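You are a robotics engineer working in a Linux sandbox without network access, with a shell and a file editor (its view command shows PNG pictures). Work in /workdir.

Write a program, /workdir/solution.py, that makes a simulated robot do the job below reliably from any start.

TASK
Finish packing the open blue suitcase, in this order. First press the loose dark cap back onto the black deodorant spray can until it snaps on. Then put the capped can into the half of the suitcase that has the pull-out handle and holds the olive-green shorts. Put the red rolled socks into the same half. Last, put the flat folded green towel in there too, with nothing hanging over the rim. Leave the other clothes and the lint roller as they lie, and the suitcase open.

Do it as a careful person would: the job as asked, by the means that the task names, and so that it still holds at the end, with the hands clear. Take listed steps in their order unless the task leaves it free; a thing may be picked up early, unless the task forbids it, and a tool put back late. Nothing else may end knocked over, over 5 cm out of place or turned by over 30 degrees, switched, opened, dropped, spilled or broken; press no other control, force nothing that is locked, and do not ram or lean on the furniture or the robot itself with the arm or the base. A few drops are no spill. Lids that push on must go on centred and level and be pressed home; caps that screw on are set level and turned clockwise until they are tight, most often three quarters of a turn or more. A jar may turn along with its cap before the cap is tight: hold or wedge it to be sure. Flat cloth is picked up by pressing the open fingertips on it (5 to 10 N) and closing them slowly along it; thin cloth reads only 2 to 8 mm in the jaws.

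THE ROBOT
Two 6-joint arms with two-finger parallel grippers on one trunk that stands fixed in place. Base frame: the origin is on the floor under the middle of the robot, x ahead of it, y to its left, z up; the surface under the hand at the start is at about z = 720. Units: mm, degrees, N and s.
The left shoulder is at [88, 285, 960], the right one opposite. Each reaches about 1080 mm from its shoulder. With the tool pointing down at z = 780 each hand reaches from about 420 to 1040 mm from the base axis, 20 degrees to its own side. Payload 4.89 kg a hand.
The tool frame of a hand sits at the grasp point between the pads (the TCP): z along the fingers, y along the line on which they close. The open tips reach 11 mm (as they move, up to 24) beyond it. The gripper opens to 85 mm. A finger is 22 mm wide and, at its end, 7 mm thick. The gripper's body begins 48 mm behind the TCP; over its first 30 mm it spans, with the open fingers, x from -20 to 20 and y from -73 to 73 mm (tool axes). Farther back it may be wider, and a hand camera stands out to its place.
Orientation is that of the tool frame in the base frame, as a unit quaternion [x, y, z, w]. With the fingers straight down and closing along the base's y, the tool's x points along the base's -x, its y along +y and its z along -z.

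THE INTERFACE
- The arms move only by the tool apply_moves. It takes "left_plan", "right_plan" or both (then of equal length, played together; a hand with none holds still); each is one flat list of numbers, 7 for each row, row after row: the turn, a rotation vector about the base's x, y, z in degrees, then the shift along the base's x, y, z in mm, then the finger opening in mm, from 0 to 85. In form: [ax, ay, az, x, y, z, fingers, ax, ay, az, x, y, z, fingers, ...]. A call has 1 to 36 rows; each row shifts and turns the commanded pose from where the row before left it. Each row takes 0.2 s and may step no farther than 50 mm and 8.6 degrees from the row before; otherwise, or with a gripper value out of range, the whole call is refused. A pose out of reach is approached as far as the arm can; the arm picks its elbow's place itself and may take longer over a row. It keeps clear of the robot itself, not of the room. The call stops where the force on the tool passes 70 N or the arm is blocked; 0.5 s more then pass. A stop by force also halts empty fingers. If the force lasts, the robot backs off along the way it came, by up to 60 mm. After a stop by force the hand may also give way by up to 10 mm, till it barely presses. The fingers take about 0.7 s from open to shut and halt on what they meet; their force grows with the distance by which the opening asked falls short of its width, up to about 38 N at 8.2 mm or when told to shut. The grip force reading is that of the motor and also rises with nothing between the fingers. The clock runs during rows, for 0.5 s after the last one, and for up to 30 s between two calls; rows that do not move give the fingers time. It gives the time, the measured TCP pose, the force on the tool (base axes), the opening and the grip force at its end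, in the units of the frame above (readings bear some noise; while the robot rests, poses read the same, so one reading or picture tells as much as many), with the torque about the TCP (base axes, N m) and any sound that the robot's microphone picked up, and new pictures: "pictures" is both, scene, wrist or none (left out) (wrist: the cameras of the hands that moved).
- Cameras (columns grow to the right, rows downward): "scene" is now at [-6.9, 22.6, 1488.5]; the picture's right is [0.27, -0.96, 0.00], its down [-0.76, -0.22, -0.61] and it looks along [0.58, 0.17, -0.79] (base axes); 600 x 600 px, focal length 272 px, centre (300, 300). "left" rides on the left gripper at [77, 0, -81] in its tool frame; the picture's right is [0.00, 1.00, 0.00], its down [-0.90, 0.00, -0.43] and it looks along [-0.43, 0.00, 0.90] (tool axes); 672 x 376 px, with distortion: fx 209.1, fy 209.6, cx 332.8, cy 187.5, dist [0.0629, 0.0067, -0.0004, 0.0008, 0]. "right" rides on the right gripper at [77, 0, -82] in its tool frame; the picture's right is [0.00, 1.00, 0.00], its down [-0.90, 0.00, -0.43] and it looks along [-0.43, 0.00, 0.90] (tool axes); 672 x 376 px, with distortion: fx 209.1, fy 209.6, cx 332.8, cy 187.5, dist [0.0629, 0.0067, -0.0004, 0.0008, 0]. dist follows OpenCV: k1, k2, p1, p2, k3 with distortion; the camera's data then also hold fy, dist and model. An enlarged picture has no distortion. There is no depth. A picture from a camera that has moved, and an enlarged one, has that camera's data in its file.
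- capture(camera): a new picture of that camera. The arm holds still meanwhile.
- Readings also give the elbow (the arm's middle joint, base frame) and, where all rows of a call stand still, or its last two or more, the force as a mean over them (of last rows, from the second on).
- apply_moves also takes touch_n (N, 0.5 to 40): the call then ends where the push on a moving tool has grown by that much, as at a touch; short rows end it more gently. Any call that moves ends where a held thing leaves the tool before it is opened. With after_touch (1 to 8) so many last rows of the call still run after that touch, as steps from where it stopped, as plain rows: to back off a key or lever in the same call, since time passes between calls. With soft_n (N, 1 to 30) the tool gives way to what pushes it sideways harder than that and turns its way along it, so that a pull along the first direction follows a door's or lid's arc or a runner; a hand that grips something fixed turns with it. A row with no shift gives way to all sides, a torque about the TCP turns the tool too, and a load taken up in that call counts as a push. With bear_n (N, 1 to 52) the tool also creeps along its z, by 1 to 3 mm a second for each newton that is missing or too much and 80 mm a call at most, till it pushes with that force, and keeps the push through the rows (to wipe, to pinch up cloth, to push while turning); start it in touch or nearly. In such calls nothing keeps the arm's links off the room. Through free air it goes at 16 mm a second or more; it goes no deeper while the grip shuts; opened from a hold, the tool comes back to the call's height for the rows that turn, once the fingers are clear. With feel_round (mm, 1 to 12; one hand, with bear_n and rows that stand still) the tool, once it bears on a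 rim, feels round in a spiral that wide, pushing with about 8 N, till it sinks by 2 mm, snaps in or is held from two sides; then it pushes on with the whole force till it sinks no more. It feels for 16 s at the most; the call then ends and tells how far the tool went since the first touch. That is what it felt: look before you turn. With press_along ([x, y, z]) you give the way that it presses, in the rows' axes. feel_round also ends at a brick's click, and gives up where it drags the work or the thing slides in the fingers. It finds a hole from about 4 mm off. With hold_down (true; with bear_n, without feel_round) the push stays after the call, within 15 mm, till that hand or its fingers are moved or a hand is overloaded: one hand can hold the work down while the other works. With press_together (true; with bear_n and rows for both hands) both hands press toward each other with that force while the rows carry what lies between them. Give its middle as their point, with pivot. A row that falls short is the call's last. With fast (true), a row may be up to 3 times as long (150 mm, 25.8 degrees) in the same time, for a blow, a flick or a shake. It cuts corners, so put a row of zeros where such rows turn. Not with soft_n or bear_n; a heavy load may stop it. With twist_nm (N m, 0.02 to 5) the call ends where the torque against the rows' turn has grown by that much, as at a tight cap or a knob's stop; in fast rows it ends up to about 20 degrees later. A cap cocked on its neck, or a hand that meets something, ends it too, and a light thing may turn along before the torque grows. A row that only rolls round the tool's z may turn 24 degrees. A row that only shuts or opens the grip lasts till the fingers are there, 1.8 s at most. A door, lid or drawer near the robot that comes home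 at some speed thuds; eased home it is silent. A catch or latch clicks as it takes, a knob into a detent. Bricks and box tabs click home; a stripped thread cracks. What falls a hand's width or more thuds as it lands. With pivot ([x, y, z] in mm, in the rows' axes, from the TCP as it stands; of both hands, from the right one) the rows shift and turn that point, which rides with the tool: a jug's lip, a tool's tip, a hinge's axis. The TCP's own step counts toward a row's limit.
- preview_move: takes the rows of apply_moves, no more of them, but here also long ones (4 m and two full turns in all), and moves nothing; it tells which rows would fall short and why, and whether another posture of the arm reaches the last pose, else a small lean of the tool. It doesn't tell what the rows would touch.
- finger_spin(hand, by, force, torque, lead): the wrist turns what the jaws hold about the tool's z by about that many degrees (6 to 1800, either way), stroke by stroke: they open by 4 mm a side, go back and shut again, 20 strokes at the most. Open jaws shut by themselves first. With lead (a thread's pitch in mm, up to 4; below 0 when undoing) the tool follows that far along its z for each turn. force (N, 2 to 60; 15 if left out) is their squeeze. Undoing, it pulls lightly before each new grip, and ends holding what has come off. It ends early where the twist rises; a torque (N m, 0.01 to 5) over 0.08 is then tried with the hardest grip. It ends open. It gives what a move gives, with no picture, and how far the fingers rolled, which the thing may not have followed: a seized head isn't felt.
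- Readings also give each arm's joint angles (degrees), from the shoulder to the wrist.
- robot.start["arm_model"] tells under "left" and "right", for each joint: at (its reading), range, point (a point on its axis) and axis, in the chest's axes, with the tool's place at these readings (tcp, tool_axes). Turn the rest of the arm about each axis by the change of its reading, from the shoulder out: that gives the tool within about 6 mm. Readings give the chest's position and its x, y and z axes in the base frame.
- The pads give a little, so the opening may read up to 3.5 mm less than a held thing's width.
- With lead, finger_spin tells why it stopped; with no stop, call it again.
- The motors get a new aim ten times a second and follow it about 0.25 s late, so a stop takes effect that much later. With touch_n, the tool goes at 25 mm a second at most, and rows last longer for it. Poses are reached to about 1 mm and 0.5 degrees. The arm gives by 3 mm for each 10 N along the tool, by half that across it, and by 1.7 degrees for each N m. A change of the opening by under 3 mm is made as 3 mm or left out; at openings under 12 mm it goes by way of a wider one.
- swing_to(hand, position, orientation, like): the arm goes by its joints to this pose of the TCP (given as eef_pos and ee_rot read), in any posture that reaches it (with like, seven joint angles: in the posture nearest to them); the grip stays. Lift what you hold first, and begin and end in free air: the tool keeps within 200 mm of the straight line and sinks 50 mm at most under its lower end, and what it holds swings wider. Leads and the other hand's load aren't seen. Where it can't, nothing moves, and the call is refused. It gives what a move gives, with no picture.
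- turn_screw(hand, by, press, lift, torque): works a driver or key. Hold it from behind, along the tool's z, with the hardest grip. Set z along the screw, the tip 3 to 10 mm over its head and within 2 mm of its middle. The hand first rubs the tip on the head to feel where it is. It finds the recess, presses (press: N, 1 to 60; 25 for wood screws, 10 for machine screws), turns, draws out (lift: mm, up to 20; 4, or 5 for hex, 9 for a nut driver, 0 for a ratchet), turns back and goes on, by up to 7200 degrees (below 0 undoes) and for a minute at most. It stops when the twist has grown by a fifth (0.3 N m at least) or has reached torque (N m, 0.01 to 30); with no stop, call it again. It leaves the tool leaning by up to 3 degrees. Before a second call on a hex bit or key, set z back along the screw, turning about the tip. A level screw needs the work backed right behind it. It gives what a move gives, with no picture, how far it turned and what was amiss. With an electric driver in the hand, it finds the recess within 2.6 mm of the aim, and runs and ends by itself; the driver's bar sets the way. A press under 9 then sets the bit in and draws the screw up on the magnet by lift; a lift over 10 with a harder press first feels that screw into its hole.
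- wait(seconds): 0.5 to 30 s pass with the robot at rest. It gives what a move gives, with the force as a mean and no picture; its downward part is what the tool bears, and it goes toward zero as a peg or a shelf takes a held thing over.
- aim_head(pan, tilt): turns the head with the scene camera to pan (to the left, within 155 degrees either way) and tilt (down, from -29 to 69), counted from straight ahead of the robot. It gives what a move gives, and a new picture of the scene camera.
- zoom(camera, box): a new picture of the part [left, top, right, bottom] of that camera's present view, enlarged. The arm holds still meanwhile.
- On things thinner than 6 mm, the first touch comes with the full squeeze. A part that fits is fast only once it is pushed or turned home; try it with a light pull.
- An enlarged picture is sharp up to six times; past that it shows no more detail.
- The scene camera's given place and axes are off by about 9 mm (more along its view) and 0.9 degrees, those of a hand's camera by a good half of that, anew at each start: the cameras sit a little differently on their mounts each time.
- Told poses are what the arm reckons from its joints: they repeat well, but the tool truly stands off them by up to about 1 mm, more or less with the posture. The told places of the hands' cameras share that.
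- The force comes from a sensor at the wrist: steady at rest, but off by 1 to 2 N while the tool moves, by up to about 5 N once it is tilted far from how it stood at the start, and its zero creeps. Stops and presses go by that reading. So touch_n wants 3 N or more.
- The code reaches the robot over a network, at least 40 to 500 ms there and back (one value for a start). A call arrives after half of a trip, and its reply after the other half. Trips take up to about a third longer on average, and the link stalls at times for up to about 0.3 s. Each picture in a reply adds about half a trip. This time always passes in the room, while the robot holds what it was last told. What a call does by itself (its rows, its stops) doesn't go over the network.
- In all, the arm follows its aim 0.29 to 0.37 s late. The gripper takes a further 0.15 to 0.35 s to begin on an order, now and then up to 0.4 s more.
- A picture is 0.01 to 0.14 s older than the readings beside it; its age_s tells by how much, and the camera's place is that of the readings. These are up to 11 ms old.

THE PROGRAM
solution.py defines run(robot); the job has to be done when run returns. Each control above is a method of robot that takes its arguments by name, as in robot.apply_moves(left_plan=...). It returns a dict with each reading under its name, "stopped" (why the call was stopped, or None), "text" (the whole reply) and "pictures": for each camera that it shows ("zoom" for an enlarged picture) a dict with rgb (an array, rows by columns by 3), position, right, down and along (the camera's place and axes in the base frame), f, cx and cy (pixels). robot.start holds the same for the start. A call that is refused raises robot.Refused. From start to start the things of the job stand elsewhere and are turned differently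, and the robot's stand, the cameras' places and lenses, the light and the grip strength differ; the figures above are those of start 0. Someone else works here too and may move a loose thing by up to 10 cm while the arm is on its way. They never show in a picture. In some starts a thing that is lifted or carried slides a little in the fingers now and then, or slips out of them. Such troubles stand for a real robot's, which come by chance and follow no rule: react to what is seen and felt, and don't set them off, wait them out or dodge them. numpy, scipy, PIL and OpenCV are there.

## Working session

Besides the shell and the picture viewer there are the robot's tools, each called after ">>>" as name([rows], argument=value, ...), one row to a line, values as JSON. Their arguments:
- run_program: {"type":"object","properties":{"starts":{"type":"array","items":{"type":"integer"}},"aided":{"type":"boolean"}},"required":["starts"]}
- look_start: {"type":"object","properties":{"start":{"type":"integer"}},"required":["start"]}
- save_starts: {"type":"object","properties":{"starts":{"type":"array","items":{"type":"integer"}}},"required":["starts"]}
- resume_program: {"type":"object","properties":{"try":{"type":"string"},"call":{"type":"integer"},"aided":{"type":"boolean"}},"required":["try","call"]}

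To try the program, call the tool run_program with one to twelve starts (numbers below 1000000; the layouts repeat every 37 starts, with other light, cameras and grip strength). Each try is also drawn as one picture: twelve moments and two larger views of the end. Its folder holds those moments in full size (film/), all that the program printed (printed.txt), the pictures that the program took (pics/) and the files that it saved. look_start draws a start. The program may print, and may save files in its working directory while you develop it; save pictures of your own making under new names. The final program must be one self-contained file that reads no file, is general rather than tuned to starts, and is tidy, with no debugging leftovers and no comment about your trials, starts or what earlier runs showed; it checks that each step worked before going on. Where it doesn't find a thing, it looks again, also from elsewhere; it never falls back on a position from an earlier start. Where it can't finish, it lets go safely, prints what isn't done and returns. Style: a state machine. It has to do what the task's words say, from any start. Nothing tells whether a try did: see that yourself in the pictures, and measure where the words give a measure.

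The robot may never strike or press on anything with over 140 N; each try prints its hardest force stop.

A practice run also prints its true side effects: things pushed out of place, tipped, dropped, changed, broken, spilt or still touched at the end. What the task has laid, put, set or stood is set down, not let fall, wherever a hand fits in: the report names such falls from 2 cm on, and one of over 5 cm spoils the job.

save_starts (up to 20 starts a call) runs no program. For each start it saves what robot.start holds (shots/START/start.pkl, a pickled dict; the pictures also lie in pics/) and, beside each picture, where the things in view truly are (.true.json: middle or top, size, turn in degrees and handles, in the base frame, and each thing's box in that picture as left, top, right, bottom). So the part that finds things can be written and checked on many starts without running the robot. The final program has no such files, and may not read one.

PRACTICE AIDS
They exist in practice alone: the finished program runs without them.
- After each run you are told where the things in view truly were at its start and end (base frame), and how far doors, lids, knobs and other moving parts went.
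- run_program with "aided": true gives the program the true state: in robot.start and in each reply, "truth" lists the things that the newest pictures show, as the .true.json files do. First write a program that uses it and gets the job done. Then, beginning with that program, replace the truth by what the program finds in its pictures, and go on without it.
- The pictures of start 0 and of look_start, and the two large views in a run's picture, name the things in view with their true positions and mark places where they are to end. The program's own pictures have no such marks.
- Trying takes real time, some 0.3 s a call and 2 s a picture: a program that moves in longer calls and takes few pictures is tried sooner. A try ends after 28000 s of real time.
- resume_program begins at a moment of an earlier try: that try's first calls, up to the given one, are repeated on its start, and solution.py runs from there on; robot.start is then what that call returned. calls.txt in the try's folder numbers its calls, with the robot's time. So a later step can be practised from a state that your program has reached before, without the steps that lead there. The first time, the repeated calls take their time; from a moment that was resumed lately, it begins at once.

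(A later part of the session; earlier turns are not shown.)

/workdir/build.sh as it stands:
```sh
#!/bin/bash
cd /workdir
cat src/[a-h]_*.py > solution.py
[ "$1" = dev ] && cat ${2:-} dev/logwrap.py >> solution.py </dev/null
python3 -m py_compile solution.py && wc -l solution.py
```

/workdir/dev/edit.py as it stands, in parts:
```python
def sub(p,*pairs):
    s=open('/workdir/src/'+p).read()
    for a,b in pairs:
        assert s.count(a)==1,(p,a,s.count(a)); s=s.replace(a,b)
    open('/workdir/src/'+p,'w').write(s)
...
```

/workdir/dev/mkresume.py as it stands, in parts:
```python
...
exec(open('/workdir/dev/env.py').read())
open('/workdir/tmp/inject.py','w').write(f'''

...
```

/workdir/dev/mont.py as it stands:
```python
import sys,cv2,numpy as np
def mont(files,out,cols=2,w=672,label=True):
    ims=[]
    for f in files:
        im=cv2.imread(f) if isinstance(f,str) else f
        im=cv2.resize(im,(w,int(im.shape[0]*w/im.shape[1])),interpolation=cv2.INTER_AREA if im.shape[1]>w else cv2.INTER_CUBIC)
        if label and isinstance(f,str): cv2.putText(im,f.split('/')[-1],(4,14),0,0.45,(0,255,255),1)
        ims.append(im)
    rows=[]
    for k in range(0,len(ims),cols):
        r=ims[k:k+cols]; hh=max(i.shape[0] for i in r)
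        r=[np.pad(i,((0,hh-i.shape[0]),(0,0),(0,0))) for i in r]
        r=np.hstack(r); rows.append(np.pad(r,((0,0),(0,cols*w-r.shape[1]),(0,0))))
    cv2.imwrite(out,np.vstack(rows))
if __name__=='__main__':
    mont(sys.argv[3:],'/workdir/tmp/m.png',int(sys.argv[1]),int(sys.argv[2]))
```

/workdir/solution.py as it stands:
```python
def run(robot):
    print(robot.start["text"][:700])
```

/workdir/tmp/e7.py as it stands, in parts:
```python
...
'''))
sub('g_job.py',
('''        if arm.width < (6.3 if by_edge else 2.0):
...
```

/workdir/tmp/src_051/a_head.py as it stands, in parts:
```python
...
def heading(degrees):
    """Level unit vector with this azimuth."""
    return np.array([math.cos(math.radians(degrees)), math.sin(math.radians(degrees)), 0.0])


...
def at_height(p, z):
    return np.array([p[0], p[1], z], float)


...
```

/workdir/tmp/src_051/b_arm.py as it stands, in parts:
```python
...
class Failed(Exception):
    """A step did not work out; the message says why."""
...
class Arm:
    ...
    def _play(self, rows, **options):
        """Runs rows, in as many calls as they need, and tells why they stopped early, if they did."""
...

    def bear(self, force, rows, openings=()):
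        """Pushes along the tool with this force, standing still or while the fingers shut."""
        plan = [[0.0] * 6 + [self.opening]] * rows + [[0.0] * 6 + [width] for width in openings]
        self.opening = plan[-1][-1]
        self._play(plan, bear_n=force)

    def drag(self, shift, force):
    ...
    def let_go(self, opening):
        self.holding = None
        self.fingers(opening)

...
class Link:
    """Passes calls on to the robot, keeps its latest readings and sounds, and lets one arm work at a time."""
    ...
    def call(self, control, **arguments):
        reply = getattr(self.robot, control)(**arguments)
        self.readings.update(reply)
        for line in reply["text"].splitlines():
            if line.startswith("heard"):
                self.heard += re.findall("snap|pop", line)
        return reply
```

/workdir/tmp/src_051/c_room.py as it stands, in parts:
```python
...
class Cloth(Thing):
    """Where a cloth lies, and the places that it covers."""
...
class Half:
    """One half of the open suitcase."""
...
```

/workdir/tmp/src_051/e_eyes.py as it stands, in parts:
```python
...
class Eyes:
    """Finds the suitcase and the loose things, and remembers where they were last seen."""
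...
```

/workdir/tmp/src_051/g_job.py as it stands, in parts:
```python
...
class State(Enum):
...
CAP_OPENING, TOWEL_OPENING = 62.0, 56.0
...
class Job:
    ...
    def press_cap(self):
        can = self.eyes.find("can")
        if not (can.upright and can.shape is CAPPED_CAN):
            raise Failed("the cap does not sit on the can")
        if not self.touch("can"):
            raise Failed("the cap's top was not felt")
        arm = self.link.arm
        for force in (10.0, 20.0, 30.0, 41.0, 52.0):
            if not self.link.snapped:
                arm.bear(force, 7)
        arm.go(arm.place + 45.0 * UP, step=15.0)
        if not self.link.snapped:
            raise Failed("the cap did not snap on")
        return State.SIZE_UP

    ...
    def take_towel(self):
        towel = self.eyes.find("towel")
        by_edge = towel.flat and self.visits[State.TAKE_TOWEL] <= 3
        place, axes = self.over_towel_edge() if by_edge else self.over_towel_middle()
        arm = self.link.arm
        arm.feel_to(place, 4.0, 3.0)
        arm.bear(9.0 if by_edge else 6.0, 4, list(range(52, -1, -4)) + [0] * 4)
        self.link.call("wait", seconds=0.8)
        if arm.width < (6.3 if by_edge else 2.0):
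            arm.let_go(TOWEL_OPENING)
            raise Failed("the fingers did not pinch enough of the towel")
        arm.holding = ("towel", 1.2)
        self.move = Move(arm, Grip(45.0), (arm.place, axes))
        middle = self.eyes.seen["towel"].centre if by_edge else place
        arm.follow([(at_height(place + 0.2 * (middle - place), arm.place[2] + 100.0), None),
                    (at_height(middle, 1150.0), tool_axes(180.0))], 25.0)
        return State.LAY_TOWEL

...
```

```bash
cd /workdir && cat dev/edit.py && cat > tmp/e8.py <<'EOF'
exec(open('/workdir/dev/edit.py').read())
sub('b_arm.py', ('''    def bear(self, force, rows, openings=()):
        """Pushes along the tool with this force, standing still or while the fingers shut."""
        plan = [[0.0] * 6 + [self.opening]] * rows + [[0.0] * 6 + [width] for width in openings]
        self.opening = plan[-1][-1]
        self._play(plan, bear_n=force)
''', '''    def bear(self, force, openings):
        """Pushes along the tool with this force through these openings; tells why it stopped early, if it did."""
        return self._play([[0.0] * 6 + [opening] for opening in openings], bear_n=force)

    def pinch(self, force):
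        """Shuts the fingers slowly while they bear on cloth, going on from wherever a call is cut short."""
        for _ in range(6):
            stopped = self.bear(force, [self.opening] * 3 + [*np.arange(self.opening, 0.0, -4.0)] + [0.0] * 5)
            self.link.call("wait", seconds=0.8)
            self.opening = max(self.width, 0.0) if stopped else 0.0
            if not stopped:
                return
        raise Failed("the fingers did not shut on the cloth")
'''))
sub('g_job.py', ('arm.bear(force, 7)', 'arm.bear(force, [arm.opening] * 7)'),
    ('''        arm.bear(9.0 if by_edge else 6.0, 4, list(range(52, -1, -4)) + [0] * 4)
        self.link.call("wait", seconds=0.8)
''', '''        arm.pinch(9.0 if by_edge else 6.0)
'''))
EOF
python3 tmp/e8.py && diff -r tmp/src_051 src; sed -n 1,75p src/c_room.py; grep -n "class Cloth" -A8 src/*.py; grep -n "class Move" -A12 src/*.py
```

```text
def sub(p,*pairs):
    s=open('/workdir/src/'+p).read()
    for a,b in pairs:
        assert s.count(a)==1,(p,a,s.count(a)); s=s.replace(a,b)
    open('/workdir/src/'+p,'w').write(s)
def between(p,a,b,new):
    s=open('/workdir/src/'+p).read(); assert s.count(a)==1,(a,s.count(a)); i=s.index(a); j=s.index(b,i) if b else len(s)
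    open('/workdir/src/'+p,'w').write(s[:i]+new+s[j:])
diff -r tmp/src_051/b_arm.py src/b_arm.py
148,152c148,160
<     def bear(self, force, rows, openings=()):
<         """Pushes along the tool with this force, standing still or while the fingers shut."""
<         plan = [[0.0] * 6 + [self.opening]] * rows + [[0.0] * 6 + [width] for width in openings]
<         self.opening = plan[-1][-1]
<         self._play(plan, bear_n=force)
---
>     def bear(self, force, openings):
>         """Pushes along the tool with this force through these openings; tells why it stopped early, if it did."""
>         return self._play([[0.0] * 6 + [opening] for opening in openings], bear_n=force)
> 
>     def pinch(self, force):
>         """Shuts the fingers slowly while they bear on cloth, going on from wherever a call is cut short."""
>         for _ in range(6):
>             stopped = self.bear(force, [self.opening] * 3 + [*np.arange(self.opening, 0.0, -4.0)] + [0.0] * 5)
>             self.link.call("wait", seconds=0.8)
>             self.opening = max(self.width, 0.0) if stopped else 0.0
>             if not stopped:
>                 return
>         raise Failed("the fingers did not shut on the cloth")
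diff -r tmp/src_051/g_job.py src/g_job.py
277c277
<                 arm.bear(force, 7)
---
>                 arm.bear(force, [arm.opening] * 7)
312,313c312
<         arm.bear(9.0 if by_edge else 6.0, 4, list(range(52, -1, -4)) + [0] * 4)
<         self.link.call("wait", seconds=0.8)
---
>         arm.pinch(9.0 if by_edge else 6.0)


# ---------------------------------------------------------------- the room

@dataclass
class Thing:
    """Where a loose thing lies."""
    centre: np.ndarray
    axis: np.ndarray            # toward the head of the can or the cap, else its long way
    shape: object = None
    doubt: float = 0.0          # how far its fit in the picture fell short of a sure one

    @property
    def upright(self):
        """Whether it stands on one of its ends."""
        return abs(self.axis[2]) > 0.9

    @property
    def top(self):
        return self.centre + (self.shape.length / 2.0 if self.upright else self.shape.radius) * UP

    def shifted(self, shift):
        return replace(self, centre=self.centre + shift)

    def same(self, other):
        """Whether another look showed the same shape in much the same place."""
        return (other is not None and self.shape is other.shape and self.upright == other.upright
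                and apart(self.centre, other.centre) < 25.0)

    def spine(self):
        """Places along its axis, from foot to head."""
        half = max(self.shape.length / 2.0 - self.shape.radius, 0.0)
        return self.centre + np.linspace(-half, half, 5)[:, None] * self.axis

    def posts(self):
        """Upright posts (x, y, radius, top) that cover it."""
        if self.upright:
            foot = self.centre[2] - self.shape.length / 2.0
            return [(*self.centre[:2], radius, foot + height + 4.0) for height, radius in self.shape.profile[1:]]
        return [(x, y, self.shape.radius + 3.0, z + self.shape.radius) for x, y, z in self.spine()]


@dataclass
class Cloth(Thing):
    """Where a cloth lies, and the places that it covers."""
    places: np.ndarray = None
    flat: bool = False


@dataclass
class Half:
    """One half of the open suitcase."""
    centre: np.ndarray
    yaw: float                  # of its long side, pointing away from the robot
    hinge: float = -1.0         # the side on which the other half lies: +1 left, -1 right
    shorts: tuple = (0.0, 0.0)  # the lowest and the highest (along, across) that the shorts cover

    def point(self, along, across, z=RIM_Z):
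        return at_height(self.centre + along * heading(self.yaw) + across * heading(self.yaw + 90.0), z)

    def local(self, points):
        offset = np.asarray(points, float)[..., :2] - self.centre[:2]
        return offset @ np.column_stack([heading(self.yaw)[:2], heading(self.yaw + 90.0)[:2]])

    def other(self):
        return Half(self.point(0.0, self.hinge * (HALF_SIZE[1] + HALF_GAP), 0.0), self.yaw, -self.hinge)

    def rim(self, inset=0.0):
        """Points along the rim, so far within its outer edge, and its direction at each."""
        (a, b), shares = HALF_SIZE / 2.0 - CORNER_RADIUS, np.linspace(-1.0, 1.0, 10)
        marks = [(a, share * b, 0.0) for share in shares] + [(share * a, b, 90.0) for share in shares]
        marks += [(a, b, 30.0), (a, b, 60.0), (-a, b, 120.0), (-a, b, 150.0)]
        marks += [(-along, -across, angle + 180.0) for along, across, angle in marks]
        points = [self.point(x, y) + (CORNER_RADIUS - inset) * heading(self.yaw + angle) for x, y, angle in marks]
        return np.array(points), np.array([heading(self.yaw + angle + 90.0) for _, _, angle in marks])
src/c_room.py:44:class Cloth(Thing):
src/c_room.py-45-    """Where a cloth lies, and the places that it covers."""
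src/c_room.py-46-    places: np.ndarray = None
src/c_room.py-47-    flat: bool = False
src/c_room.py-48-
src/c_room.py-49-
src/c_room.py-50-@dataclass
src/c_room.py-51-class Half:
src/c_room.py-52-    """One half of the open suitcase."""
src/f_plan.py:28:class Move:
src/f_plan.py-29-    """A plan to take a thing from where it is to a goal."""
src/f_plan.py-30-    arm: Arm
src/f_plan.py-31-    grip: Grip
src/f_plan.py-32-    grasp: tuple                # the tool's poses
src/f_plan.py-33-    release: tuple = None
src/f_plan.py-34-    goal: Thing = None
src/f_plan.py-35-    room: float = 0.0           # round the hand at the grasp, in mm
src/f_plan.py-36-
src/f_plan.py-37-
src/f_plan.py-38-def approach(place, axes, distance=60.0):
src/f_plan.py-39-    """The place from which the hand closes in on a pose: behind and above it, between the planes of the pads."""
src/f_plan.py-40-    return place - distance * axes[:, 2] + 0.6 * distance * (UP - axes[2, 1] * axes[:, 1])
```

```bash
cd /workdir && cat > tmp/inject.py <<'EOF'


_init = Link.__init__
def _resumed(self, robot):
    _init(self, robot); self.heard = ['snap']
    if not all(c in (self.readings.get('pictures') or {}) for c in ('scene', 'left', 'right')):
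        pics = {}
        for c in ('scene', 'left', 'right'): pics.update(self.call('capture', camera=c)['pictures'])
        self.call('wait', seconds=0.5); self.readings['pictures'] = pics
Link.__init__ = _resumed
_survey, _find, _edge, _feel = Job.survey, Eyes.find, Job.over_towel_edge, Arm.feel_to
def _s(self):
    arm = self.link.arm; p = arm.place
    t = np.array([352 + 50 * round((p[0] - 350) / 50), 600 + 50 * round((p[1] - 733) / 50), 731.0])
    self.eyes.half = Half(np.array([t[0] + 161.0, t[1] - 795.5, 0.0]), 0.0, -1.0, ((-260, -90), (-100, 170)))
    self.eyes.seen['towel'] = Cloth(t, heading(90.0), flat=True)
    arm.opening = arm.width; print('resume at width', arm.width)
    def f(e, name): Eyes.find = _find; return e.seen[name]
    def e(j): Job.over_towel_edge = _edge; return at_height(p, 731.0), arm.axes
    def ft(a, *x): Arm.feel_to = _feel; return True
    Eyes.find, Job.over_towel_edge, Arm.feel_to = f, e, ft
    return State.TAKE_TOWEL
Job.survey = _s
EOF
./build.sh dev tmp/inject.py
```

```text
1598 solution.py
```

>>> resume_program(try="051_start1094", call=111)

```text
start 1094: the program ran to its end; ended at 338 s after 15 calls; force stops 0; side effects: none; picture: runs/054_start1094/film.png
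truly, at the start (base frame, mm): deodorant can middle [273.0, 69.0, 797.0], turned 175.0 degrees; suitcase middle [561.0, -184.0, 780.0], turned -90.0 degrees; clean rolled socks middle [750.0, 70.0, 748.0]; folded towel middle [402.0, 600.0, 725.0], its own corners [[507.0, 751.0, 723.0], [499.0, 749.0, 729.0], [500.0, 451.0, 728.0], [503.0, 453.0, 723.0]], 53% lying open; baggage label middle [578.0, 17.0, 816.0], its own corners [[547.0, 16.0, 794.0], [618.0, 19.0, 798.0], [587.0, 17.0, 829.0], [564.0, 17.0, 835.0]], 24% lying open; olive shorts middle [381.0, -156.0, 770.0], its own corners (two of the hem, then the upper outer ends) [[308.0, -39.0, 792.0], [308.0, -257.0, 756.0], [466.0, -234.0, 747.0], [423.0, -24.0, 747.0]], the middle of its top edge [424.0, -155.0, 747.0], 27% lying open; lint roller middle [505.0, 158.0, 745.0], turned -86.0 degrees; grey lint roller roll middle [582.0, 163.0, 748.0], turned to -0.7 degrees (shut 0.0, open 360.0); suitcase pull handle middle [457.0, -198.0, 734.0], slid to 0.0 (shut 0.0, open 400.0); dirt-bike t-shirt middle [589.0, 277.0, 726.0], its own corners (two of the hem, then the upper outer ends) [[279.0, 222.0, 731.0], [278.0, 219.0, 727.0], [778.0, 245.0, 725.0], [758.0, 372.0, 732.0]], the middle of its top edge [858.0, 323.0, 722.0], 51% lying open; first lock dial middle [378.0, 2.0, 782.0], turned to 144.0 degrees (shut 0.0, open 324.0); lid middle [400.0, 60.0, 741.0], turned -90.0 degrees
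truly, at the end (base frame, mm): deodorant can middle [738.0, -219.0, 770.0], turned 0.0 degrees; suitcase middle [561.0, -184.0, 780.0], turned -90.0 degrees; clean rolled socks middle [742.0, -71.0, 774.0]; folded towel middle [601.0, -188.0, 758.0], its own corners [[675.0, -48.0, 749.0], [666.0, -35.0, 754.0], [649.0, -236.0, 753.0], [664.0, -246.0, 749.0]], 41% lying open; lock-side suitcase hook middle [405.0, -810.0, 815.0], turned to 90.0 degrees (shut 0.0, open 90.0); suitcase lid middle [562.0, -603.0, 750.0], turned to 180.0 degrees (shut 0.0, open 180.0)
truly, parts that move: grey lint roller roll turns from 0 (shut) to 360 (open) degrees: -0.7 at the start, -0.7 to -0.7 on the way, -0.7 at the end; suitcase pull handle slides from 0 (shut) to 400 (open) mm: 0 at the start, 0 to 0 on the way, 0 at the end; first lock dial turns from 0 (shut) to 324 (open) degrees: 144 at the start, 144 to 144 on the way, 144 at the end; lock-side suitcase hook turns from 0 (shut) to 90 (open) degrees: 90 at the start, 90 to 90 on the way, 90 at the end; suitcase lid turns from 0 (shut) to 180 (open) degrees: 180 at the start, 180 to 180 on the way, 180 at the end; pull handle release button slides from 0 (shut) to 4 (open) mm: -0 at the start, -0 to -0 on the way, -0 at the end
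resume at width 34.8
end inspect t 337.9 calls 16 cpu 0
```

>>> resume_program(try="051_start1090", call=111)

```text
start 1090: the program ran to its end; ended at 315 s after 30 calls; force stops 0; side effects: none; picture: runs/055_start1090/film.png
truly, at the start (base frame, mm): deodorant can middle [336.0, 170.0, 797.0], turned -168.0 degrees; suitcase middle [611.0, -84.0, 780.0], turned -90.0 degrees; clean rolled socks middle [800.0, 170.0, 748.0]; folded towel middle [452.0, 700.0, 725.0], its own corners [[557.0, 851.0, 723.0], [549.0, 849.0, 729.0], [550.0, 551.0, 728.0], [553.0, 553.0, 723.0]], 53% lying open; olive shorts middle [431.0, -56.0, 770.0], its own corners (two of the hem, then the upper outer ends) [[358.0, 61.0, 792.0], [358.0, -157.0, 756.0], [516.0, -134.0, 747.0], [473.0, 76.0, 747.0]], the middle of its top edge [474.0, -55.0, 747.0], 27% lying open; suitcase pull handle middle [507.0, -98.0, 734.0], slid to 0.0 (shut 0.0, open 400.0); baggage label middle [628.0, 117.0, 816.0], its own corners [[597.0, 116.0, 794.0], [668.0, 119.0, 798.0], [637.0, 117.0, 829.0], [614.0, 117.0, 835.0]], 24% lying open; third lock dial middle [457.0, 102.0, 782.0], turned to 252.0 degrees (shut 0.0, open 324.0); second lock dial middle [443.0, 102.0, 782.0], turned to 72.0 degrees (shut 0.0, open 324.0); first lock dial middle [428.0, 102.0, 782.0], turned to 144.0 degrees (shut 0.0, open 324.0); pull handle release button middle [325.0, -98.0, 734.0], slid to -0.0 (shut 0.0, open 4.0); dirt-bike t-shirt middle [639.0, 377.0, 726.0], its own corners (two of the hem, then the upper outer ends) [[329.0, 322.0, 731.0], [328.0, 319.0, 727.0], [828.0, 345.0, 725.0], [808.0, 471.0, 732.0]], the middle of its top edge [908.0, 423.0, 722.0], 51% lying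 open; lid middle [450.0, 160.0, 741.0], turned -90.0 degrees
truly, at the end (base frame, mm): deodorant can middle [785.0, -103.0, 770.0], turned 0.0 degrees; suitcase middle [611.0, -72.0, 780.0], turned -90.0 degrees; clean rolled socks middle [790.0, 45.0, 774.0]; folded towel middle [645.0, -38.0, 764.0], its own corners [[740.0, 93.0, 760.0], [622.0, 77.0, 793.0], [659.0, -187.0, 749.0], [735.0, -100.0, 750.0]], 35% lying open; lock-side suitcase hook middle [455.0, -698.0, 815.0], turned to 90.0 degrees (shut 0.0, open 90.0); suitcase lid middle [612.0, -491.0, 750.0], turned to 180.0 degrees (shut 0.0, open 180.0)
truly, parts that move: suitcase pull handle slides from 0 (shut) to 400 (open) mm: 0 at the start, 0 to 0 on the way, 0 at the end; third lock dial turns from 0 (shut) to 324 (open) degrees: 252 at the start, 252 to 252 on the way, 252 at the end; second lock dial turns from 0 (shut) to 324 (open) degrees: 72 at the start, 72 to 72 on the way, 72 at the end; first lock dial turns from 0 (shut) to 324 (open) degrees: 144 at the start, 144 to 144 on the way, 144 at the end; pull handle release button slides from 0 (shut) to 4 (open) mm: -0 at the start, -0 to -0 on the way, -0 at the end; suitcase lid turns from 0 (shut) to 180 (open) degrees: 180 at the start, 180 to 180 on the way, 180 at the end; grey lint roller roll turns from 0 (shut) to 360 (open) degrees: -0.7 at the start, -0.7 to -0.7 on the way, -0.7 at the end; back left castor turns from 0 (shut) to 360 (open) degrees: 2.2 at the start, 2.2 to 2.3 on the way, 2.3 at the end
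resume at width 19.7
call 7 t 248.4 TAKE_TOWEL: the fingers did not pinch enough of the towel
end inspect t 315.4 calls 31 cpu 1
```

```bash
cd /workdir && python3 dev/log.py 055_start1090 0 99 towel | cut -c1-210; echo; python3 dev/log.py 054_start1094 0 9 towel | cut -c1-200; python3 - <<'EOF'
import json
for l in open('/workdir/runs/055_start1090/log.jsonl'):
    d=json.loads(l)
    if 'left_contact_force' in d and d['n']>12: print(d['n'],d['left_contact_force'],d['left_elbow'],d['left_joint angles'])
EOF
ls runs/055_start1090/pics | grep png; python3 dev/mont.py 3 530 runs/054_start1094/pics/$(ls runs/054_start1094/pics | grep zoom.png | tail -1) runs/055_start1090/pics/*_zoom.png
```

```text
0 238.2  start  [446.1,862.0,748.0] Fz 2.4 w 27.3 stopped in row 13 (left h 
1 capture scene 
2 capture left 
3 capture right 
4 239.9  wait secon=0.5 [446.4,862.0,748.4] Fz 4.5 w 19.7  
5 243.9 take_towel bear_=9.0 [446.4,861.1,749.3] Fz 10.2 w 4.1  
6 245.3 take_towel wait secon=0.8 [446.4,861.1,749.3] Fz 10.5 w 4.1  
7 248.4 take_towel  [446.0,860.8,751.4] Fz -0.2 w 55.9  
     > ! Failed the fingers did not pinch enough of the towel
8 249.7 take_towel  [446.0,860.8,751.4] Fz 0.0 w 71.3  
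9 252.4 take_towel  [446.6,861.2,949.4] Fz -0.4 w 71.3  
10 254.2 take_towel  [450.3,750.7,1065.6] Fz 0.4 w 85.3  
11 zoom left 
     > spot towel left  [447.5, 756.0, 729.0] 93 flat
12 256.1 take_towel  [441.3,888.0,916.2] Fz 0.9 w 55.9  
13 260.1 take_towel touch=6.0 [441.6,888.3,839.8] Fz 0.7 w 55.9  
14 zoom left 
     > spot towel left  [450.4, 746.2, 729.0] 93 flat ; check towel 10.2  [450.4, 746.2, 729.0] 93 flat
15 261.4 take_towel  [444.2,877.5,914.5] Fz -0.3 w 55.9  
16 265.4 take_towel touch=6.0 [443.9,878.2,840.0] Fz 1.2 w 55.9  
17 zoom left 
     > spot towel left  [449.9, 747.1, 729.0] 93 flat ; check towel 1.0  [449.9, 747.1, 729.0] 93 flat
18 269.1 take_towel touch=4.0 [443.4,877.5,773.7] Fz 1.1 w 55.9  
19 272.4 take_towel touch=4.0 [443.2,877.6,741.3] Fz 3.5 w 56.4 stopped in row 13 (left h 
20 281.6 take_towel bear_=9.0 [444.4,878.8,748.5] Fz 10.1 w 6.8  
21 283.1 take_towel wait secon=0.8 [444.4,878.8,748.5] Fz 9.8 w 6.8  
22 287.5 take_towel  [449.3,745.7,1147.3] Fz -0.1 w 6.5  
23 294.7 lay_towel  [643.5,-158.6,1159.3] Fz -0.7 w 6.5  
24 302.2 lay_towel  [642.4,23.7,837.3] Fz 0.5 w 5.9  
25 305.0 lay_towel touch=6.0 [642.0,53.5,807.9] Fz 0.9 w 5.9 stopped in row 11 (left h 
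26 306.5 lay_towel  [641.9,51.1,809.2] Fz 2.2 w 44.3  
27 308.1 lay_towel  [642.2,53.2,953.4] Fz 0.2 w 45.1  
28 311.2 inspect  [613.2,25.5,1116.1] Fz 0.3 w 85.3  
29 zoom left 
30 315.4 inspect  [430.2,640.7,1100.4] Fz 0.5 w 85.3  

0 283.6  start  [398.6,733.5,745.9] Fz 1.5 w 42.0 stopped in row 9 (left ha 
1 capture scene 
2 capture left 
3 capture right 
4 287.5  wait secon=0.5 [398.6,733.5,746.6] Fz 2.0 w 34.8  
5 297.7 take_towel bear_=9.0 [399.3,733.7,748.6] Fz 8.3 w 8.4  
6 299.5 take_towel wait secon=0.8 [399.3,733.7,748.6] Fz 8.8 w 8.4  
7 304.3 take_towel  [400.7,599.8,1146.7] Fz -0.8 w 7.2  
8 312.5 lay_towel  [593.7,-309.9,1161.4] Fz -0.9 w 7.2  
9 319.5 lay_towel  [593.7,-125.3,837.4] Fz -0.3 w 5.2  
13 [-0.2, 0.7, 0.7] [153.0, 606.0, 1331.1] [-65.3, 29.3, 0.0, 98.1, 119.4, 86.0, -63.1]
15 [-0.2, 0.4, -0.3] [137.1, 566.9, 1351.0] [-64.7, 23.0, 0.0, 95.0, 110.0, 85.8, -62.0]
16 [-0.6, 0.6, 1.2] [152.9, 600.9, 1332.9] [-64.8, 28.6, 0.0, 99.3, 119.8, 85.8, -62.1]
18 [0.3, 0.7, 1.1] [168.7, 635.0, 1310.0] [-64.8, 34.5, 0.0, 101.7, 128.2, 85.8, -62.1]
19 [0.3, -0.1, 3.5] [177.9, 654.0, 1295.1] [-64.8, 37.9, 0.0, 102.1, 131.9, 85.7, -62.1]
20 [0.6, -2.1, 10.1] [176.2, 650.1, 1298.1] [-64.8, 37.3, 0.0, 101.9, 131.2, 85.7, -62.1]
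21 [0.6, -2.3, 9.8] [176.2, 650.1, 1298.1] [-64.8, 37.3, 0.0, 101.9, 131.2, 85.7, -62.1]
22 [-0.1, 0.8, -0.1] [64.9, 414.0, 1385.0] [-55.3, -0.3, 0.0, 89.6, 89.3, 89.9, -55.1]
23 [0.2, 0.0, -0.7] [258.1, 293.8, 1315.0] [30.8, 33.5, 0.0, 51.9, 105.0, 74.6, 33.4]
24 [-0.4, 0.6, 0.5] [299.9, 309.9, 1293.0] [23.2, 38.3, 0.0, 84.7, 122.8, 89.9, 23.1]
25 [-0.5, 0.0, 0.9] [305.8, 317.9, 1290.9] [21.0, 38.8, 0.0, 89.0, 127.6, 90.1, 20.9]
26 [-0.3, -7.8, 2.2] [304.8, 317.0, 1291.1] [21.2, 38.8, 0.0, 89.0, 127.9, 90.2, 21.2]
27 [-0.5, 1.2, 0.2] [250.2, 340.0, 1332.0] [20.9, 29.0, 0.0, 81.4, 110.6, 89.8, 20.8]
28 [-0.3, 0.8, 0.3] [216.9, 342.1, 1347.0] [24.2, 24.4, 0.0, 64.0, 88.2, 90.2, -65.8]
30 [-0.2, 0.8, 0.5] [12.2, 355.1, 1377.1] [-48.8, -10.9, 0.0, 106.1, 95.1, 90.1, -48.7]
143_scene.png
144_left.png
145_right.png
154_zoom.png
157_zoom.png
160_zoom.png
175_zoom.png
```

View /workdir/tmp/m.png

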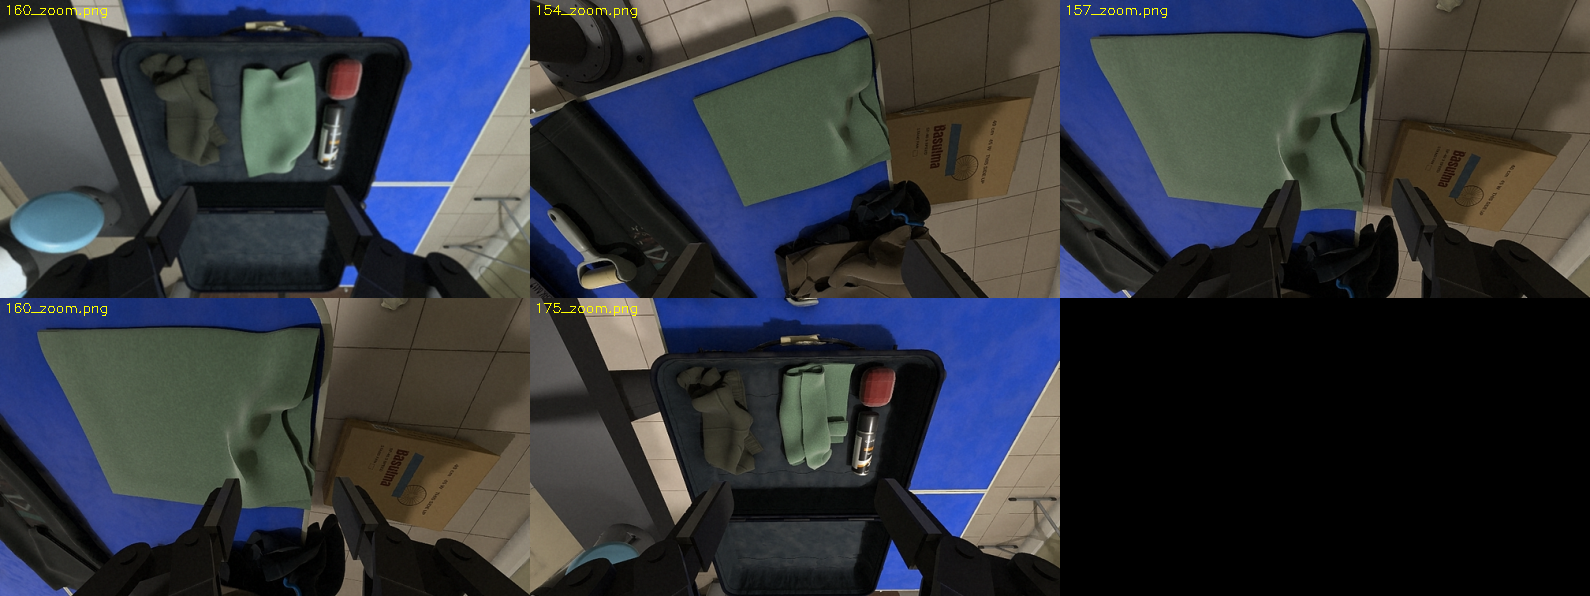

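```bash
cd /workdir && cat > tmp/e9.py <<'EOF'
exec(open('/workdir/dev/edit.py').read())
sub('g_job.py', ('''            arm.let_go(TOWEL_OPENING)
            raise Failed("the fingers did not pinch''', '''            arm.go(arm.place + 15.0 * UP, step=5.0)
            arm.let_go(TOWEL_OPENING)
            raise Failed("the fingers did not pinch'''))
EOF
python3 tmp/e9.py && python3 - <<'EOF'
s=open('/workdir/tmp/inject.py').read()
s=s.replace("    return State.TAKE_TOWEL\n","""    if arm.width < 7:
        _pinch = Arm.pinch
        def pn(a, f): Arm.pinch = _pinch; a.opening = 0.0
        Arm.pinch = pn
    return State.TAKE_TOWEL
""")
open('/workdir/tmp/inject.py','w').write(s)
EOF
./build.sh dev tmp/inject.py; python3 - <<'EOF'
import json
for run in ('043_start3','035_start2046','050_start27','016_start102','023_start4'):
    for l in open(f'/workdir/runs/{run}/log.jsonl'):
        d=json.loads(l)
        if d['state']=='take_towel' and d['kw'].get('bear_n'): print(run,d['n'],d['left_eef_pos'],d['left_gripper_width'],bool(d.get('stopped'))); break
EOF
for r in 043_start3 035_start2046 050_start27 016_start102 023_start4; do echo $r $(wc -l < runs/$r/calls.txt) $(wc -l < runs/$r/log.jsonl); done
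```

```text
1603 solution.py
043_start3 111 [400.5, 735.2, 750.0] 5.4 False
035_start2046 96 [399.3, 735.7, 748.7] 6.0 False
050_start27 113 [348.3, 831.5, 746.6] 34.5 True
016_start102 103 [351.6, 783.2, 746.2] 43.2 True
023_start4 121 [449.8, 785.7, 747.7] 31.9 True
043_start3 171 173
035_start2046 120 122
050_start27 123 125
016_start102 112 114
023_start4 131 133
```

>>> resume_program(try="051_start1090", call=99)

```text
start 1090: the program ran to its end; ended at 287 s after 31 calls; force stops 0; side effects: none; picture: runs/056_start1090/film.png
truly, at the start (base frame, mm): deodorant can middle [336.0, 170.0, 797.0], turned -168.0 degrees; suitcase middle [611.0, -84.0, 780.0], turned -90.0 degrees; clean rolled socks middle [800.0, 170.0, 748.0]; folded towel middle [452.0, 700.0, 725.0], its own corners [[557.0, 851.0, 723.0], [549.0, 849.0, 729.0], [550.0, 551.0, 728.0], [553.0, 553.0, 723.0]], 53% lying open; olive shorts middle [431.0, -56.0, 770.0], its own corners (two of the hem, then the upper outer ends) [[358.0, 61.0, 792.0], [358.0, -157.0, 756.0], [516.0, -134.0, 747.0], [473.0, 76.0, 747.0]], the middle of its top edge [474.0, -55.0, 747.0], 27% lying open; suitcase pull handle middle [507.0, -98.0, 734.0], slid to 0.0 (shut 0.0, open 400.0); baggage label middle [628.0, 117.0, 816.0], its own corners [[597.0, 116.0, 794.0], [668.0, 119.0, 798.0], [637.0, 117.0, 829.0], [614.0, 117.0, 835.0]], 24% lying open; third lock dial middle [457.0, 102.0, 782.0], turned to 252.0 degrees (shut 0.0, open 324.0); second lock dial middle [443.0, 102.0, 782.0], turned to 72.0 degrees (shut 0.0, open 324.0); first lock dial middle [428.0, 102.0, 782.0], turned to 144.0 degrees (shut 0.0, open 324.0); pull handle release button middle [325.0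, -98.0, 734.0], slid to -0.0 (shut 0.0, open 4.0); dirt-bike t-shirt middle [639.0, 377.0, 726.0], its own corners (two of the hem, then the upper outer ends) [[329.0, 322.0, 731.0], [328.0, 319.0, 727.0], [828.0, 345.0, 725.0], [808.0, 471.0, 732.0]], the middle of its top edge [908.0, 423.0, 722.0], 51% lying open; lid middle [450.0, 160.0, 741.0], turned -90.0 degrees
truly, at the end (base frame, mm): deodorant can middle [785.0, -112.0, 770.0], turned 0.0 degrees; suitcase middle [611.0, -84.0, 780.0], turned -90.0 degrees; clean rolled socks middle [790.0, 33.0, 774.0]; folded towel middle [645.0, -78.0, 757.0], its own corners [[741.0, 29.0, 749.0], [741.0, 73.0, 749.0], [749.0, -210.0, 752.0], [713.0, -200.0, 749.0]], 47% lying open; lock-side suitcase hook middle [455.0, -710.0, 815.0], turned to 90.0 degrees (shut 0.0, open 90.0); suitcase lid middle [612.0, -503.0, 750.0], turned to 180.0 degrees (shut 0.0, open 180.0)
truly, parts that move: suitcase pull handle slides from 0 (shut) to 400 (open) mm: 0 at the start, 0 to 0 on the way, 0 at the end; third lock dial turns from 0 (shut) to 324 (open) degrees: 252 at the start, 252 to 252 on the way, 252 at the end; second lock dial turns from 0 (shut) to 324 (open) degrees: 72 at the start, 72 to 72 on the way, 72 at the end; first lock dial turns from 0 (shut) to 324 (open) degrees: 144 at the start, 144 to 144 on the way, 144 at the end; pull handle release button slides from 0 (shut) to 4 (open) mm: -0 at the start, -0 to -0 on the way, -0 at the end; suitcase lid turns from 0 (shut) to 180 (open) degrees: 180 at the start, 180 to 180 on the way, 180 at the end; grey lint roller roll turns from 0 (shut) to 360 (open) degrees: -0.7 at the start, -0.7 to -0.7 on the way, -0.7 at the end; back left castor turns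 from 0 (shut) to 360 (open) degrees: 2.2 at the start, 2.2 to 2.3 on the way, 2.3 at the end
resume at width 5.9
call 6 t 215.4 TAKE_TOWEL: the fingers did not pinch enough of the towel
end inspect t 286.4 calls 32 cpu 1
```

>>> resume_program(try="043_start3", call=111)

```text
start 3: the program ran to its end; ended at 301 s after 26 calls; force stops 0; side effects: none; picture: runs/057_start3/film.png
truly, at the start (base frame, mm): deodorant can middle [296.0, 78.0, 797.0], turned 7.0 degrees; suitcase middle [561.0, -184.0, 780.0], turned -90.0 degrees; clean rolled socks middle [750.0, 70.0, 748.0]; folded towel middle [402.0, 600.0, 725.0], its own corners [[507.0, 751.0, 723.0], [499.0, 749.0, 729.0], [500.0, 451.0, 728.0], [503.0, 453.0, 723.0]], 53% lying open; dirt-bike t-shirt middle [589.0, 277.0, 726.0], its own corners (two of the hem, then the upper outer ends) [[279.0, 222.0, 731.0], [278.0, 219.0, 727.0], [778.0, 245.0, 725.0], [758.0, 372.0, 732.0]], the middle of its top edge [858.0, 323.0, 722.0], 51% lying open; grey lint roller roll middle [582.0, 163.0, 748.0], turned to -0.7 degrees (shut 0.0, open 360.0); lint roller middle [505.0, 158.0, 745.0], turned -86.0 degrees; olive shorts middle [381.0, -156.0, 770.0], its own corners (two of the hem, then the upper outer ends) [[308.0, -39.0, 792.0], [308.0, -257.0, 756.0], [466.0, -234.0, 747.0], [423.0, -24.0, 747.0]], the middle of its top edge [424.0, -155.0, 747.0], 27% lying open; baggage label middle [578.0, 17.0, 816.0], its own corners [[547.0, 16.0, 794.0], [618.0, 19.0, 798.0], [587.0, 17.0, 829.0], [564.0, 17.0, 835.0]], 24% lying open; suitcase pull handle middle [457.0, -198.0, 734.0], slid to 0.0 (shut 0.0, open 400.0)
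truly, at the end (base frame, mm): deodorant can middle [745.0, -210.0, 770.0], turned 180.0 degrees; suitcase middle [561.0, -184.0, 780.0], turned -90.0 degrees; clean rolled socks middle [743.0, -64.0, 774.0]; folded towel middle [596.0, -186.0, 762.0], its own corners [[682.0, -88.0, 749.0], [652.0, -94.0, 754.0], [724.0, -274.0, 753.0], [619.0, -223.0, 749.0]], 34% lying open; lock-side suitcase hook middle [405.0, -810.0, 815.0], turned to 90.0 degrees (shut 0.0, open 90.0); suitcase lid middle [562.0, -603.0, 750.0], turned to 180.0 degrees (shut 0.0, open 180.0)
truly, parts that move: grey lint roller roll turns from 0 (shut) to 360 (open) degrees: -0.7 at the start, -0.7 to -0.7 on the way, -0.7 at the end; suitcase pull handle slides from 0 (shut) to 400 (open) mm: 0 at the start, 0 to 0 on the way, 0 at the end; suitcase lid turns from 0 (shut) to 180 (open) degrees: 180 at the start, 180 to 180 on the way, 180 at the end; pull handle release button slides from 0 (shut) to 4 (open) mm: -0 at the start, -0 to -0 on the way, -0 at the end; back left castor turns from 0 (shut) to 360 (open) degrees: 2.2 at the start, 2.2 to 2.3 on the way, 2.3 at the end; back left wheel turns from 0 (shut) to 360 (open) degrees: -0 at the start, -0 to -0 on the way, -0 at the end; lid inner wheel turns from 0 (shut) to 360 (open) degrees: 0 at the start, 0 to 0 on the way, 0 at the end; lock-side suitcase hook turns from 0 (shut) to 90 (open) degrees: 90 at the start, 90 to 90 on the way, 90 at the end
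resume at width 5.4
call 6 t 237.3 TAKE_TOWEL: the fingers did not pinch enough of the towel
end inspect t 300.6 calls 27 cpu 1
```

>>> resume_program(try="035_start2046", call=96)

```text
start 2046: the program ran to its end; ended at 289 s after 28 calls; force stops 0; side effects: none; picture: runs/058_start2046/film.png
truly, at the start (base frame, mm): deodorant can middle [285.0, 89.0, 797.0], turned 4.0 degrees; suitcase middle [561.0, -184.0, 780.0], turned -90.0 degrees; clean rolled socks middle [750.0, 70.0, 748.0]; folded towel middle [402.0, 600.0, 725.0], its own corners [[507.0, 751.0, 723.0], [499.0, 749.0, 729.0], [500.0, 451.0, 728.0], [503.0, 453.0, 723.0]], 53% lying open; dirt-bike t-shirt middle [589.0, 277.0, 726.0], its own corners (two of the hem, then the upper outer ends) [[279.0, 222.0, 731.0], [278.0, 219.0, 727.0], [778.0, 245.0, 725.0], [758.0, 372.0, 732.0]], the middle of its top edge [858.0, 323.0, 722.0], 51% lying open; baggage label middle [578.0, 17.0, 816.0], its own corners [[547.0, 16.0, 794.0], [618.0, 19.0, 798.0], [587.0, 17.0, 829.0], [564.0, 17.0, 835.0]], 24% lying open; suitcase pull handle middle [457.0, -198.0, 734.0], slid to 0.0 (shut 0.0, open 400.0); grey lint roller roll middle [582.0, 163.0, 748.0], turned to -0.7 degrees (shut 0.0, open 360.0); olive shorts middle [381.0, -156.0, 770.0], its own corners (two of the hem, then the upper outer ends) [[308.0, -39.0, 792.0], [308.0, -257.0, 756.0], [466.0, -234.0, 747.0], [423.0, -24.0, 747.0]], the middle of its top edge [424.0, -155.0, 747.0], 27% lying open; lint roller middle [505.0, 158.0, 745.0], turned -86.0 degrees; back left castor middle [852.0, -39.0, 754.0], turned to 2.2 degrees (shut 0.0, open 360.0)
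truly, at the end (base frame, mm): deodorant can middle [747.0, -212.0, 770.0], turned 180.0 degrees; suitcase middle [561.0, -184.0, 780.0], turned -90.0 degrees; clean rolled socks middle [744.0, -65.0, 774.0]; folded towel middle [597.0, -182.0, 758.0], its own corners [[676.0, -60.0, 749.0], [659.0, -20.0, 749.0], [712.0, -305.0, 749.0], [667.0, -216.0, 749.0]], 43% lying open; lock-side suitcase hook middle [405.0, -810.0, 815.0], turned to 90.0 degrees (shut 0.0, open 90.0); suitcase lid middle [562.0, -603.0, 750.0], turned to 180.0 degrees (shut 0.0, open 180.0)
truly, parts that move: suitcase pull handle slides from 0 (shut) to 400 (open) mm: 0 at the start, 0 to 0 on the way, 0 at the end; grey lint roller roll turns from 0 (shut) to 360 (open) degrees: -0.7 at the start, -0.7 to -0.7 on the way, -0.7 at the end; back left castor turns from 0 (shut) to 360 (open) degrees: 2.2 at the start, 2.2 to 2.3 on the way, 2.3 at the end; suitcase lid turns from 0 (shut) to 180 (open) degrees: 180 at the start, 180 to 180 on the way, 180 at the end; pull handle release button slides from 0 (shut) to 4 (open) mm: -0 at the start, -0 to -0 on the way, -0 at the end; back left wheel turns from 0 (shut) to 360 (open) degrees: -0 at the start, -0 to -0 on the way, -0 at the end; lock-side suitcase hook turns from 0 (shut) to 90 (open) degrees: 90 at the start, 90 to 90 on the way, 90 at the end
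resume at width 6.0
call 6 t 224.2 TAKE_TOWEL: the fingers did not pinch enough of the towel
end inspect t 288.4 calls 29 cpu 1
```

>>> resume_program(try="050_start27", call=113)

```text
start 27: the program ran to its end; ended at 272 s after 15 calls; force stops 0; side effects: none; picture: runs/059_start27/film.png
truly, at the start (base frame, mm): deodorant can middle [224.0, 176.0, 797.0], turned -3.0 degrees; suitcase middle [511.0, -84.0, 780.0], turned -90.0 degrees; clean rolled socks middle [700.0, 170.0, 748.0]; folded towel middle [352.0, 700.0, 725.0], its own corners [[457.0, 851.0, 723.0], [449.0, 849.0, 729.0], [450.0, 551.0, 728.0], [453.0, 553.0, 723.0]], 53% lying open; baggage label middle [528.0, 117.0, 816.0], its own corners [[497.0, 116.0, 794.0], [568.0, 119.0, 798.0], [537.0, 117.0, 829.0], [514.0, 117.0, 835.0]], 24% lying open; third lock dial middle [357.0, 102.0, 782.0], turned to 252.0 degrees (shut 0.0, open 324.0); olive shorts middle [331.0, -56.0, 770.0], its own corners (two of the hem, then the upper outer ends) [[258.0, 61.0, 792.0], [258.0, -157.0, 756.0], [416.0, -134.0, 747.0], [373.0, 76.0, 747.0]], the middle of its top edge [374.0, -55.0, 747.0], 27% lying open; suitcase pull handle middle [407.0, -98.0, 734.0], slid to 0.0 (shut 0.0, open 400.0); dirt-bike t-shirt middle [539.0, 377.0, 726.0], its own corners (two of the hem, then the upper outer ends) [[229.0, 322.0, 731.0], [228.0, 319.0, 727.0], [728.0, 345.0, 725.0], [708.0, 472.0, 732.0]], the middle of its top edge [808.0, 423.0, 722.0], 51% lying open; lid middle [350.0, 160.0, 741.0], turned -90.0 degrees; grey lint roller roll middle [532.0, 263.0, 748.0], turned to -0.7 degrees (shut 0.0, open 360.0)
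truly, at the end (base frame, mm): deodorant can middle [671.0, -114.0, 770.0], turned 180.0 degrees; suitcase middle [511.0, -84.0, 780.0], turned -90.0 degrees; clean rolled socks middle [691.0, 29.0, 774.0]; folded towel middle [548.0, -89.0, 755.0], its own corners [[634.0, 27.0, 752.0], [632.0, 73.0, 749.0], [655.0, -216.0, 749.0], [607.0, -221.0, 749.0]], 50% lying open; lock-side suitcase hook middle [355.0, -710.0, 815.0], turned to 90.0 degrees (shut 0.0, open 90.0); suitcase lid middle [512.0, -503.0, 750.0], turned to 180.0 degrees (shut 0.0, open 180.0); wheel-side suitcase hook middle [710.0, -710.0, 815.0], turned to 90.0 degrees (shut 0.0, open 90.0)
truly, parts that move: third lock dial turns from 0 (shut) to 324 (open) degrees: 252 at the start, 252 to 252 on the way, 252 at the end; suitcase pull handle slides from 0 (shut) to 400 (open) mm: 0 at the start, 0 to 0 on the way, 0 at the end; grey lint roller roll turns from 0 (shut) to 360 (open) degrees: -0.7 at the start, -0.7 to -0.7 on the way, -0.7 at the end; suitcase lid turns from 0 (shut) to 180 (open) degrees: 180 at the start, 180 to 180 on the way, 180 at the end; pull handle release button slides from 0 (shut) to 4 (open) mm: -0 at the start, -0 to -0 on the way, -0 at the end; back left castor turns from 0 (shut) to 360 (open) degrees: 2.2 at the start, 2.2 to 2.4 on the way, 2.4 at the end; back left wheel turns from 0 (shut) to 360 (open) degrees: -0 at the start, -0 to -0 on the way, -0 at the end; lid inner wheel turns from 0 (shut) to 360 (open) degrees: 0 at the start, 0 to 0 on the way, 0 at the end
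resume at width 25.5
end inspect t 271.8 calls 16 cpu 0
```

>>> resume_program(try="016_start102", call=103)

```text
start 102: the program ran to its end; ended at 238 s after 15 calls; force stops 0; side effects: none; picture: runs/060_start102/film.png
truly, at the start (base frame, mm): deodorant can middle [283.0, 140.0, 797.0], turned -164.0 degrees; suitcase middle [511.0, -134.0, 780.0], turned -90.0 degrees; clean rolled socks middle [700.0, 120.0, 748.0]; folded towel middle [352.0, 650.0, 725.0], its own corners [[457.0, 801.0, 723.0], [449.0, 799.0, 729.0], [450.0, 501.0, 728.0], [453.0, 503.0, 723.0]], 53% lying open; baggage label middle [528.0, 67.0, 816.0], its own corners [[497.0, 66.0, 794.0], [568.0, 69.0, 798.0], [537.0, 67.0, 829.0], [514.0, 67.0, 835.0]], 24% lying open; suitcase pull handle middle [407.0, -148.0, 734.0], slid to 0.0 (shut 0.0, open 400.0); back right wheel middle [822.0, -295.0, 754.0], turned to 0.0 degrees (shut 0.0, open 360.0); olive shorts middle [331.0, -106.0, 770.0], its own corners (two of the hem, then the upper outer ends) [[258.0, 11.0, 792.0], [258.0, -207.0, 756.0], [416.0, -184.0, 747.0], [373.0, 26.0, 747.0]], the middle of its top edge [374.0, -105.0, 747.0], 27% lying open; dirt-bike t-shirt middle [539.0, 327.0, 726.0], its own corners (two of the hem, then the upper outer ends) [[229.0, 272.0, 731.0], [228.0, 269.0, 727.0], [728.0, 295.0, 725.0], [708.0, 422.0, 732.0]], the middle of its top edge [808.0, 373.0, 722.0], 51% lying open; grey lint roller roll middle [532.0, 213.0, 748.0], turned to -0.7 degrees (shut 0.0, open 360.0); back left castor middle [802.0, 11.0, 754.0], turned to 2.2 degrees (shut 0.0, open 360.0); lid inner castor middle [802.0, -395.0, 754.0], turned to 1.9 degrees (shut 0.0, open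 360.0); back left wheel middle [822.0, 1.0, 754.0], turned to -0.0 degrees (shut 0.0, open 360.0)
truly, at the end (base frame, mm): deodorant can middle [691.0, -169.0, 770.0], turned 0.0 degrees; suitcase middle [512.0, -134.0, 780.0], turned -90.0 degrees; clean rolled socks middle [694.0, -28.0, 774.0]; folded towel middle [539.0, -129.0, 755.0], its own corners [[626.0, 6.0, 749.0], [637.0, 10.0, 755.0], [633.0, -233.0, 753.0], [624.0, -230.0, 749.0]], 46% lying open; lock-side suitcase hook middle [355.0, -760.0, 815.0], turned to 90.0 degrees (shut 0.0, open 90.0); suitcase lid middle [512.0, -553.0, 750.0], turned to 180.0 degrees (shut 0.0, open 180.0); wheel-side suitcase hook middle [710.0, -760.0, 815.0], turned to 90.0 degrees (shut 0.0, open 90.0)
truly, parts that move: suitcase pull handle slides from 0 (shut) to 400 (open) mm: 0 at the start, 0 to 0 on the way, 0 at the end; back right wheel turns from 0 (shut) to 360 (open) degrees: 0 at the start, 0 to 0 on the way, 0 at the end; grey lint roller roll turns from 0 (shut) to 360 (open) degrees: -0.7 at the start, -0.7 to -0.7 on the way, -0.7 at the end; back left castor turns from 0 (shut) to 360 (open) degrees: 2.2 at the start, 2.2 to 2.3 on the way, 2.3 at the end; lid inner castor turns from 0 (shut) to 360 (open) degrees: 1.9 at the start, 1.9 to 2.2 on the way, 2.2 at the end; back left wheel turns from 0 (shut) to 360 (open) degrees: -0 at the start, -0 to -0 on the way, -0 at the end; suitcase lid turns from 0 (shut) to 180 (open) degrees: 180 at the start, 180 to 180 on the way, 180 at the end; pull handle release button slides from 0 (shut) to 4 (open) mm: -0 at the start, -0 to -0 on the way, -0 at the end
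resume at width 34.0
end inspect t 237.8 calls 16 cpu 0
```

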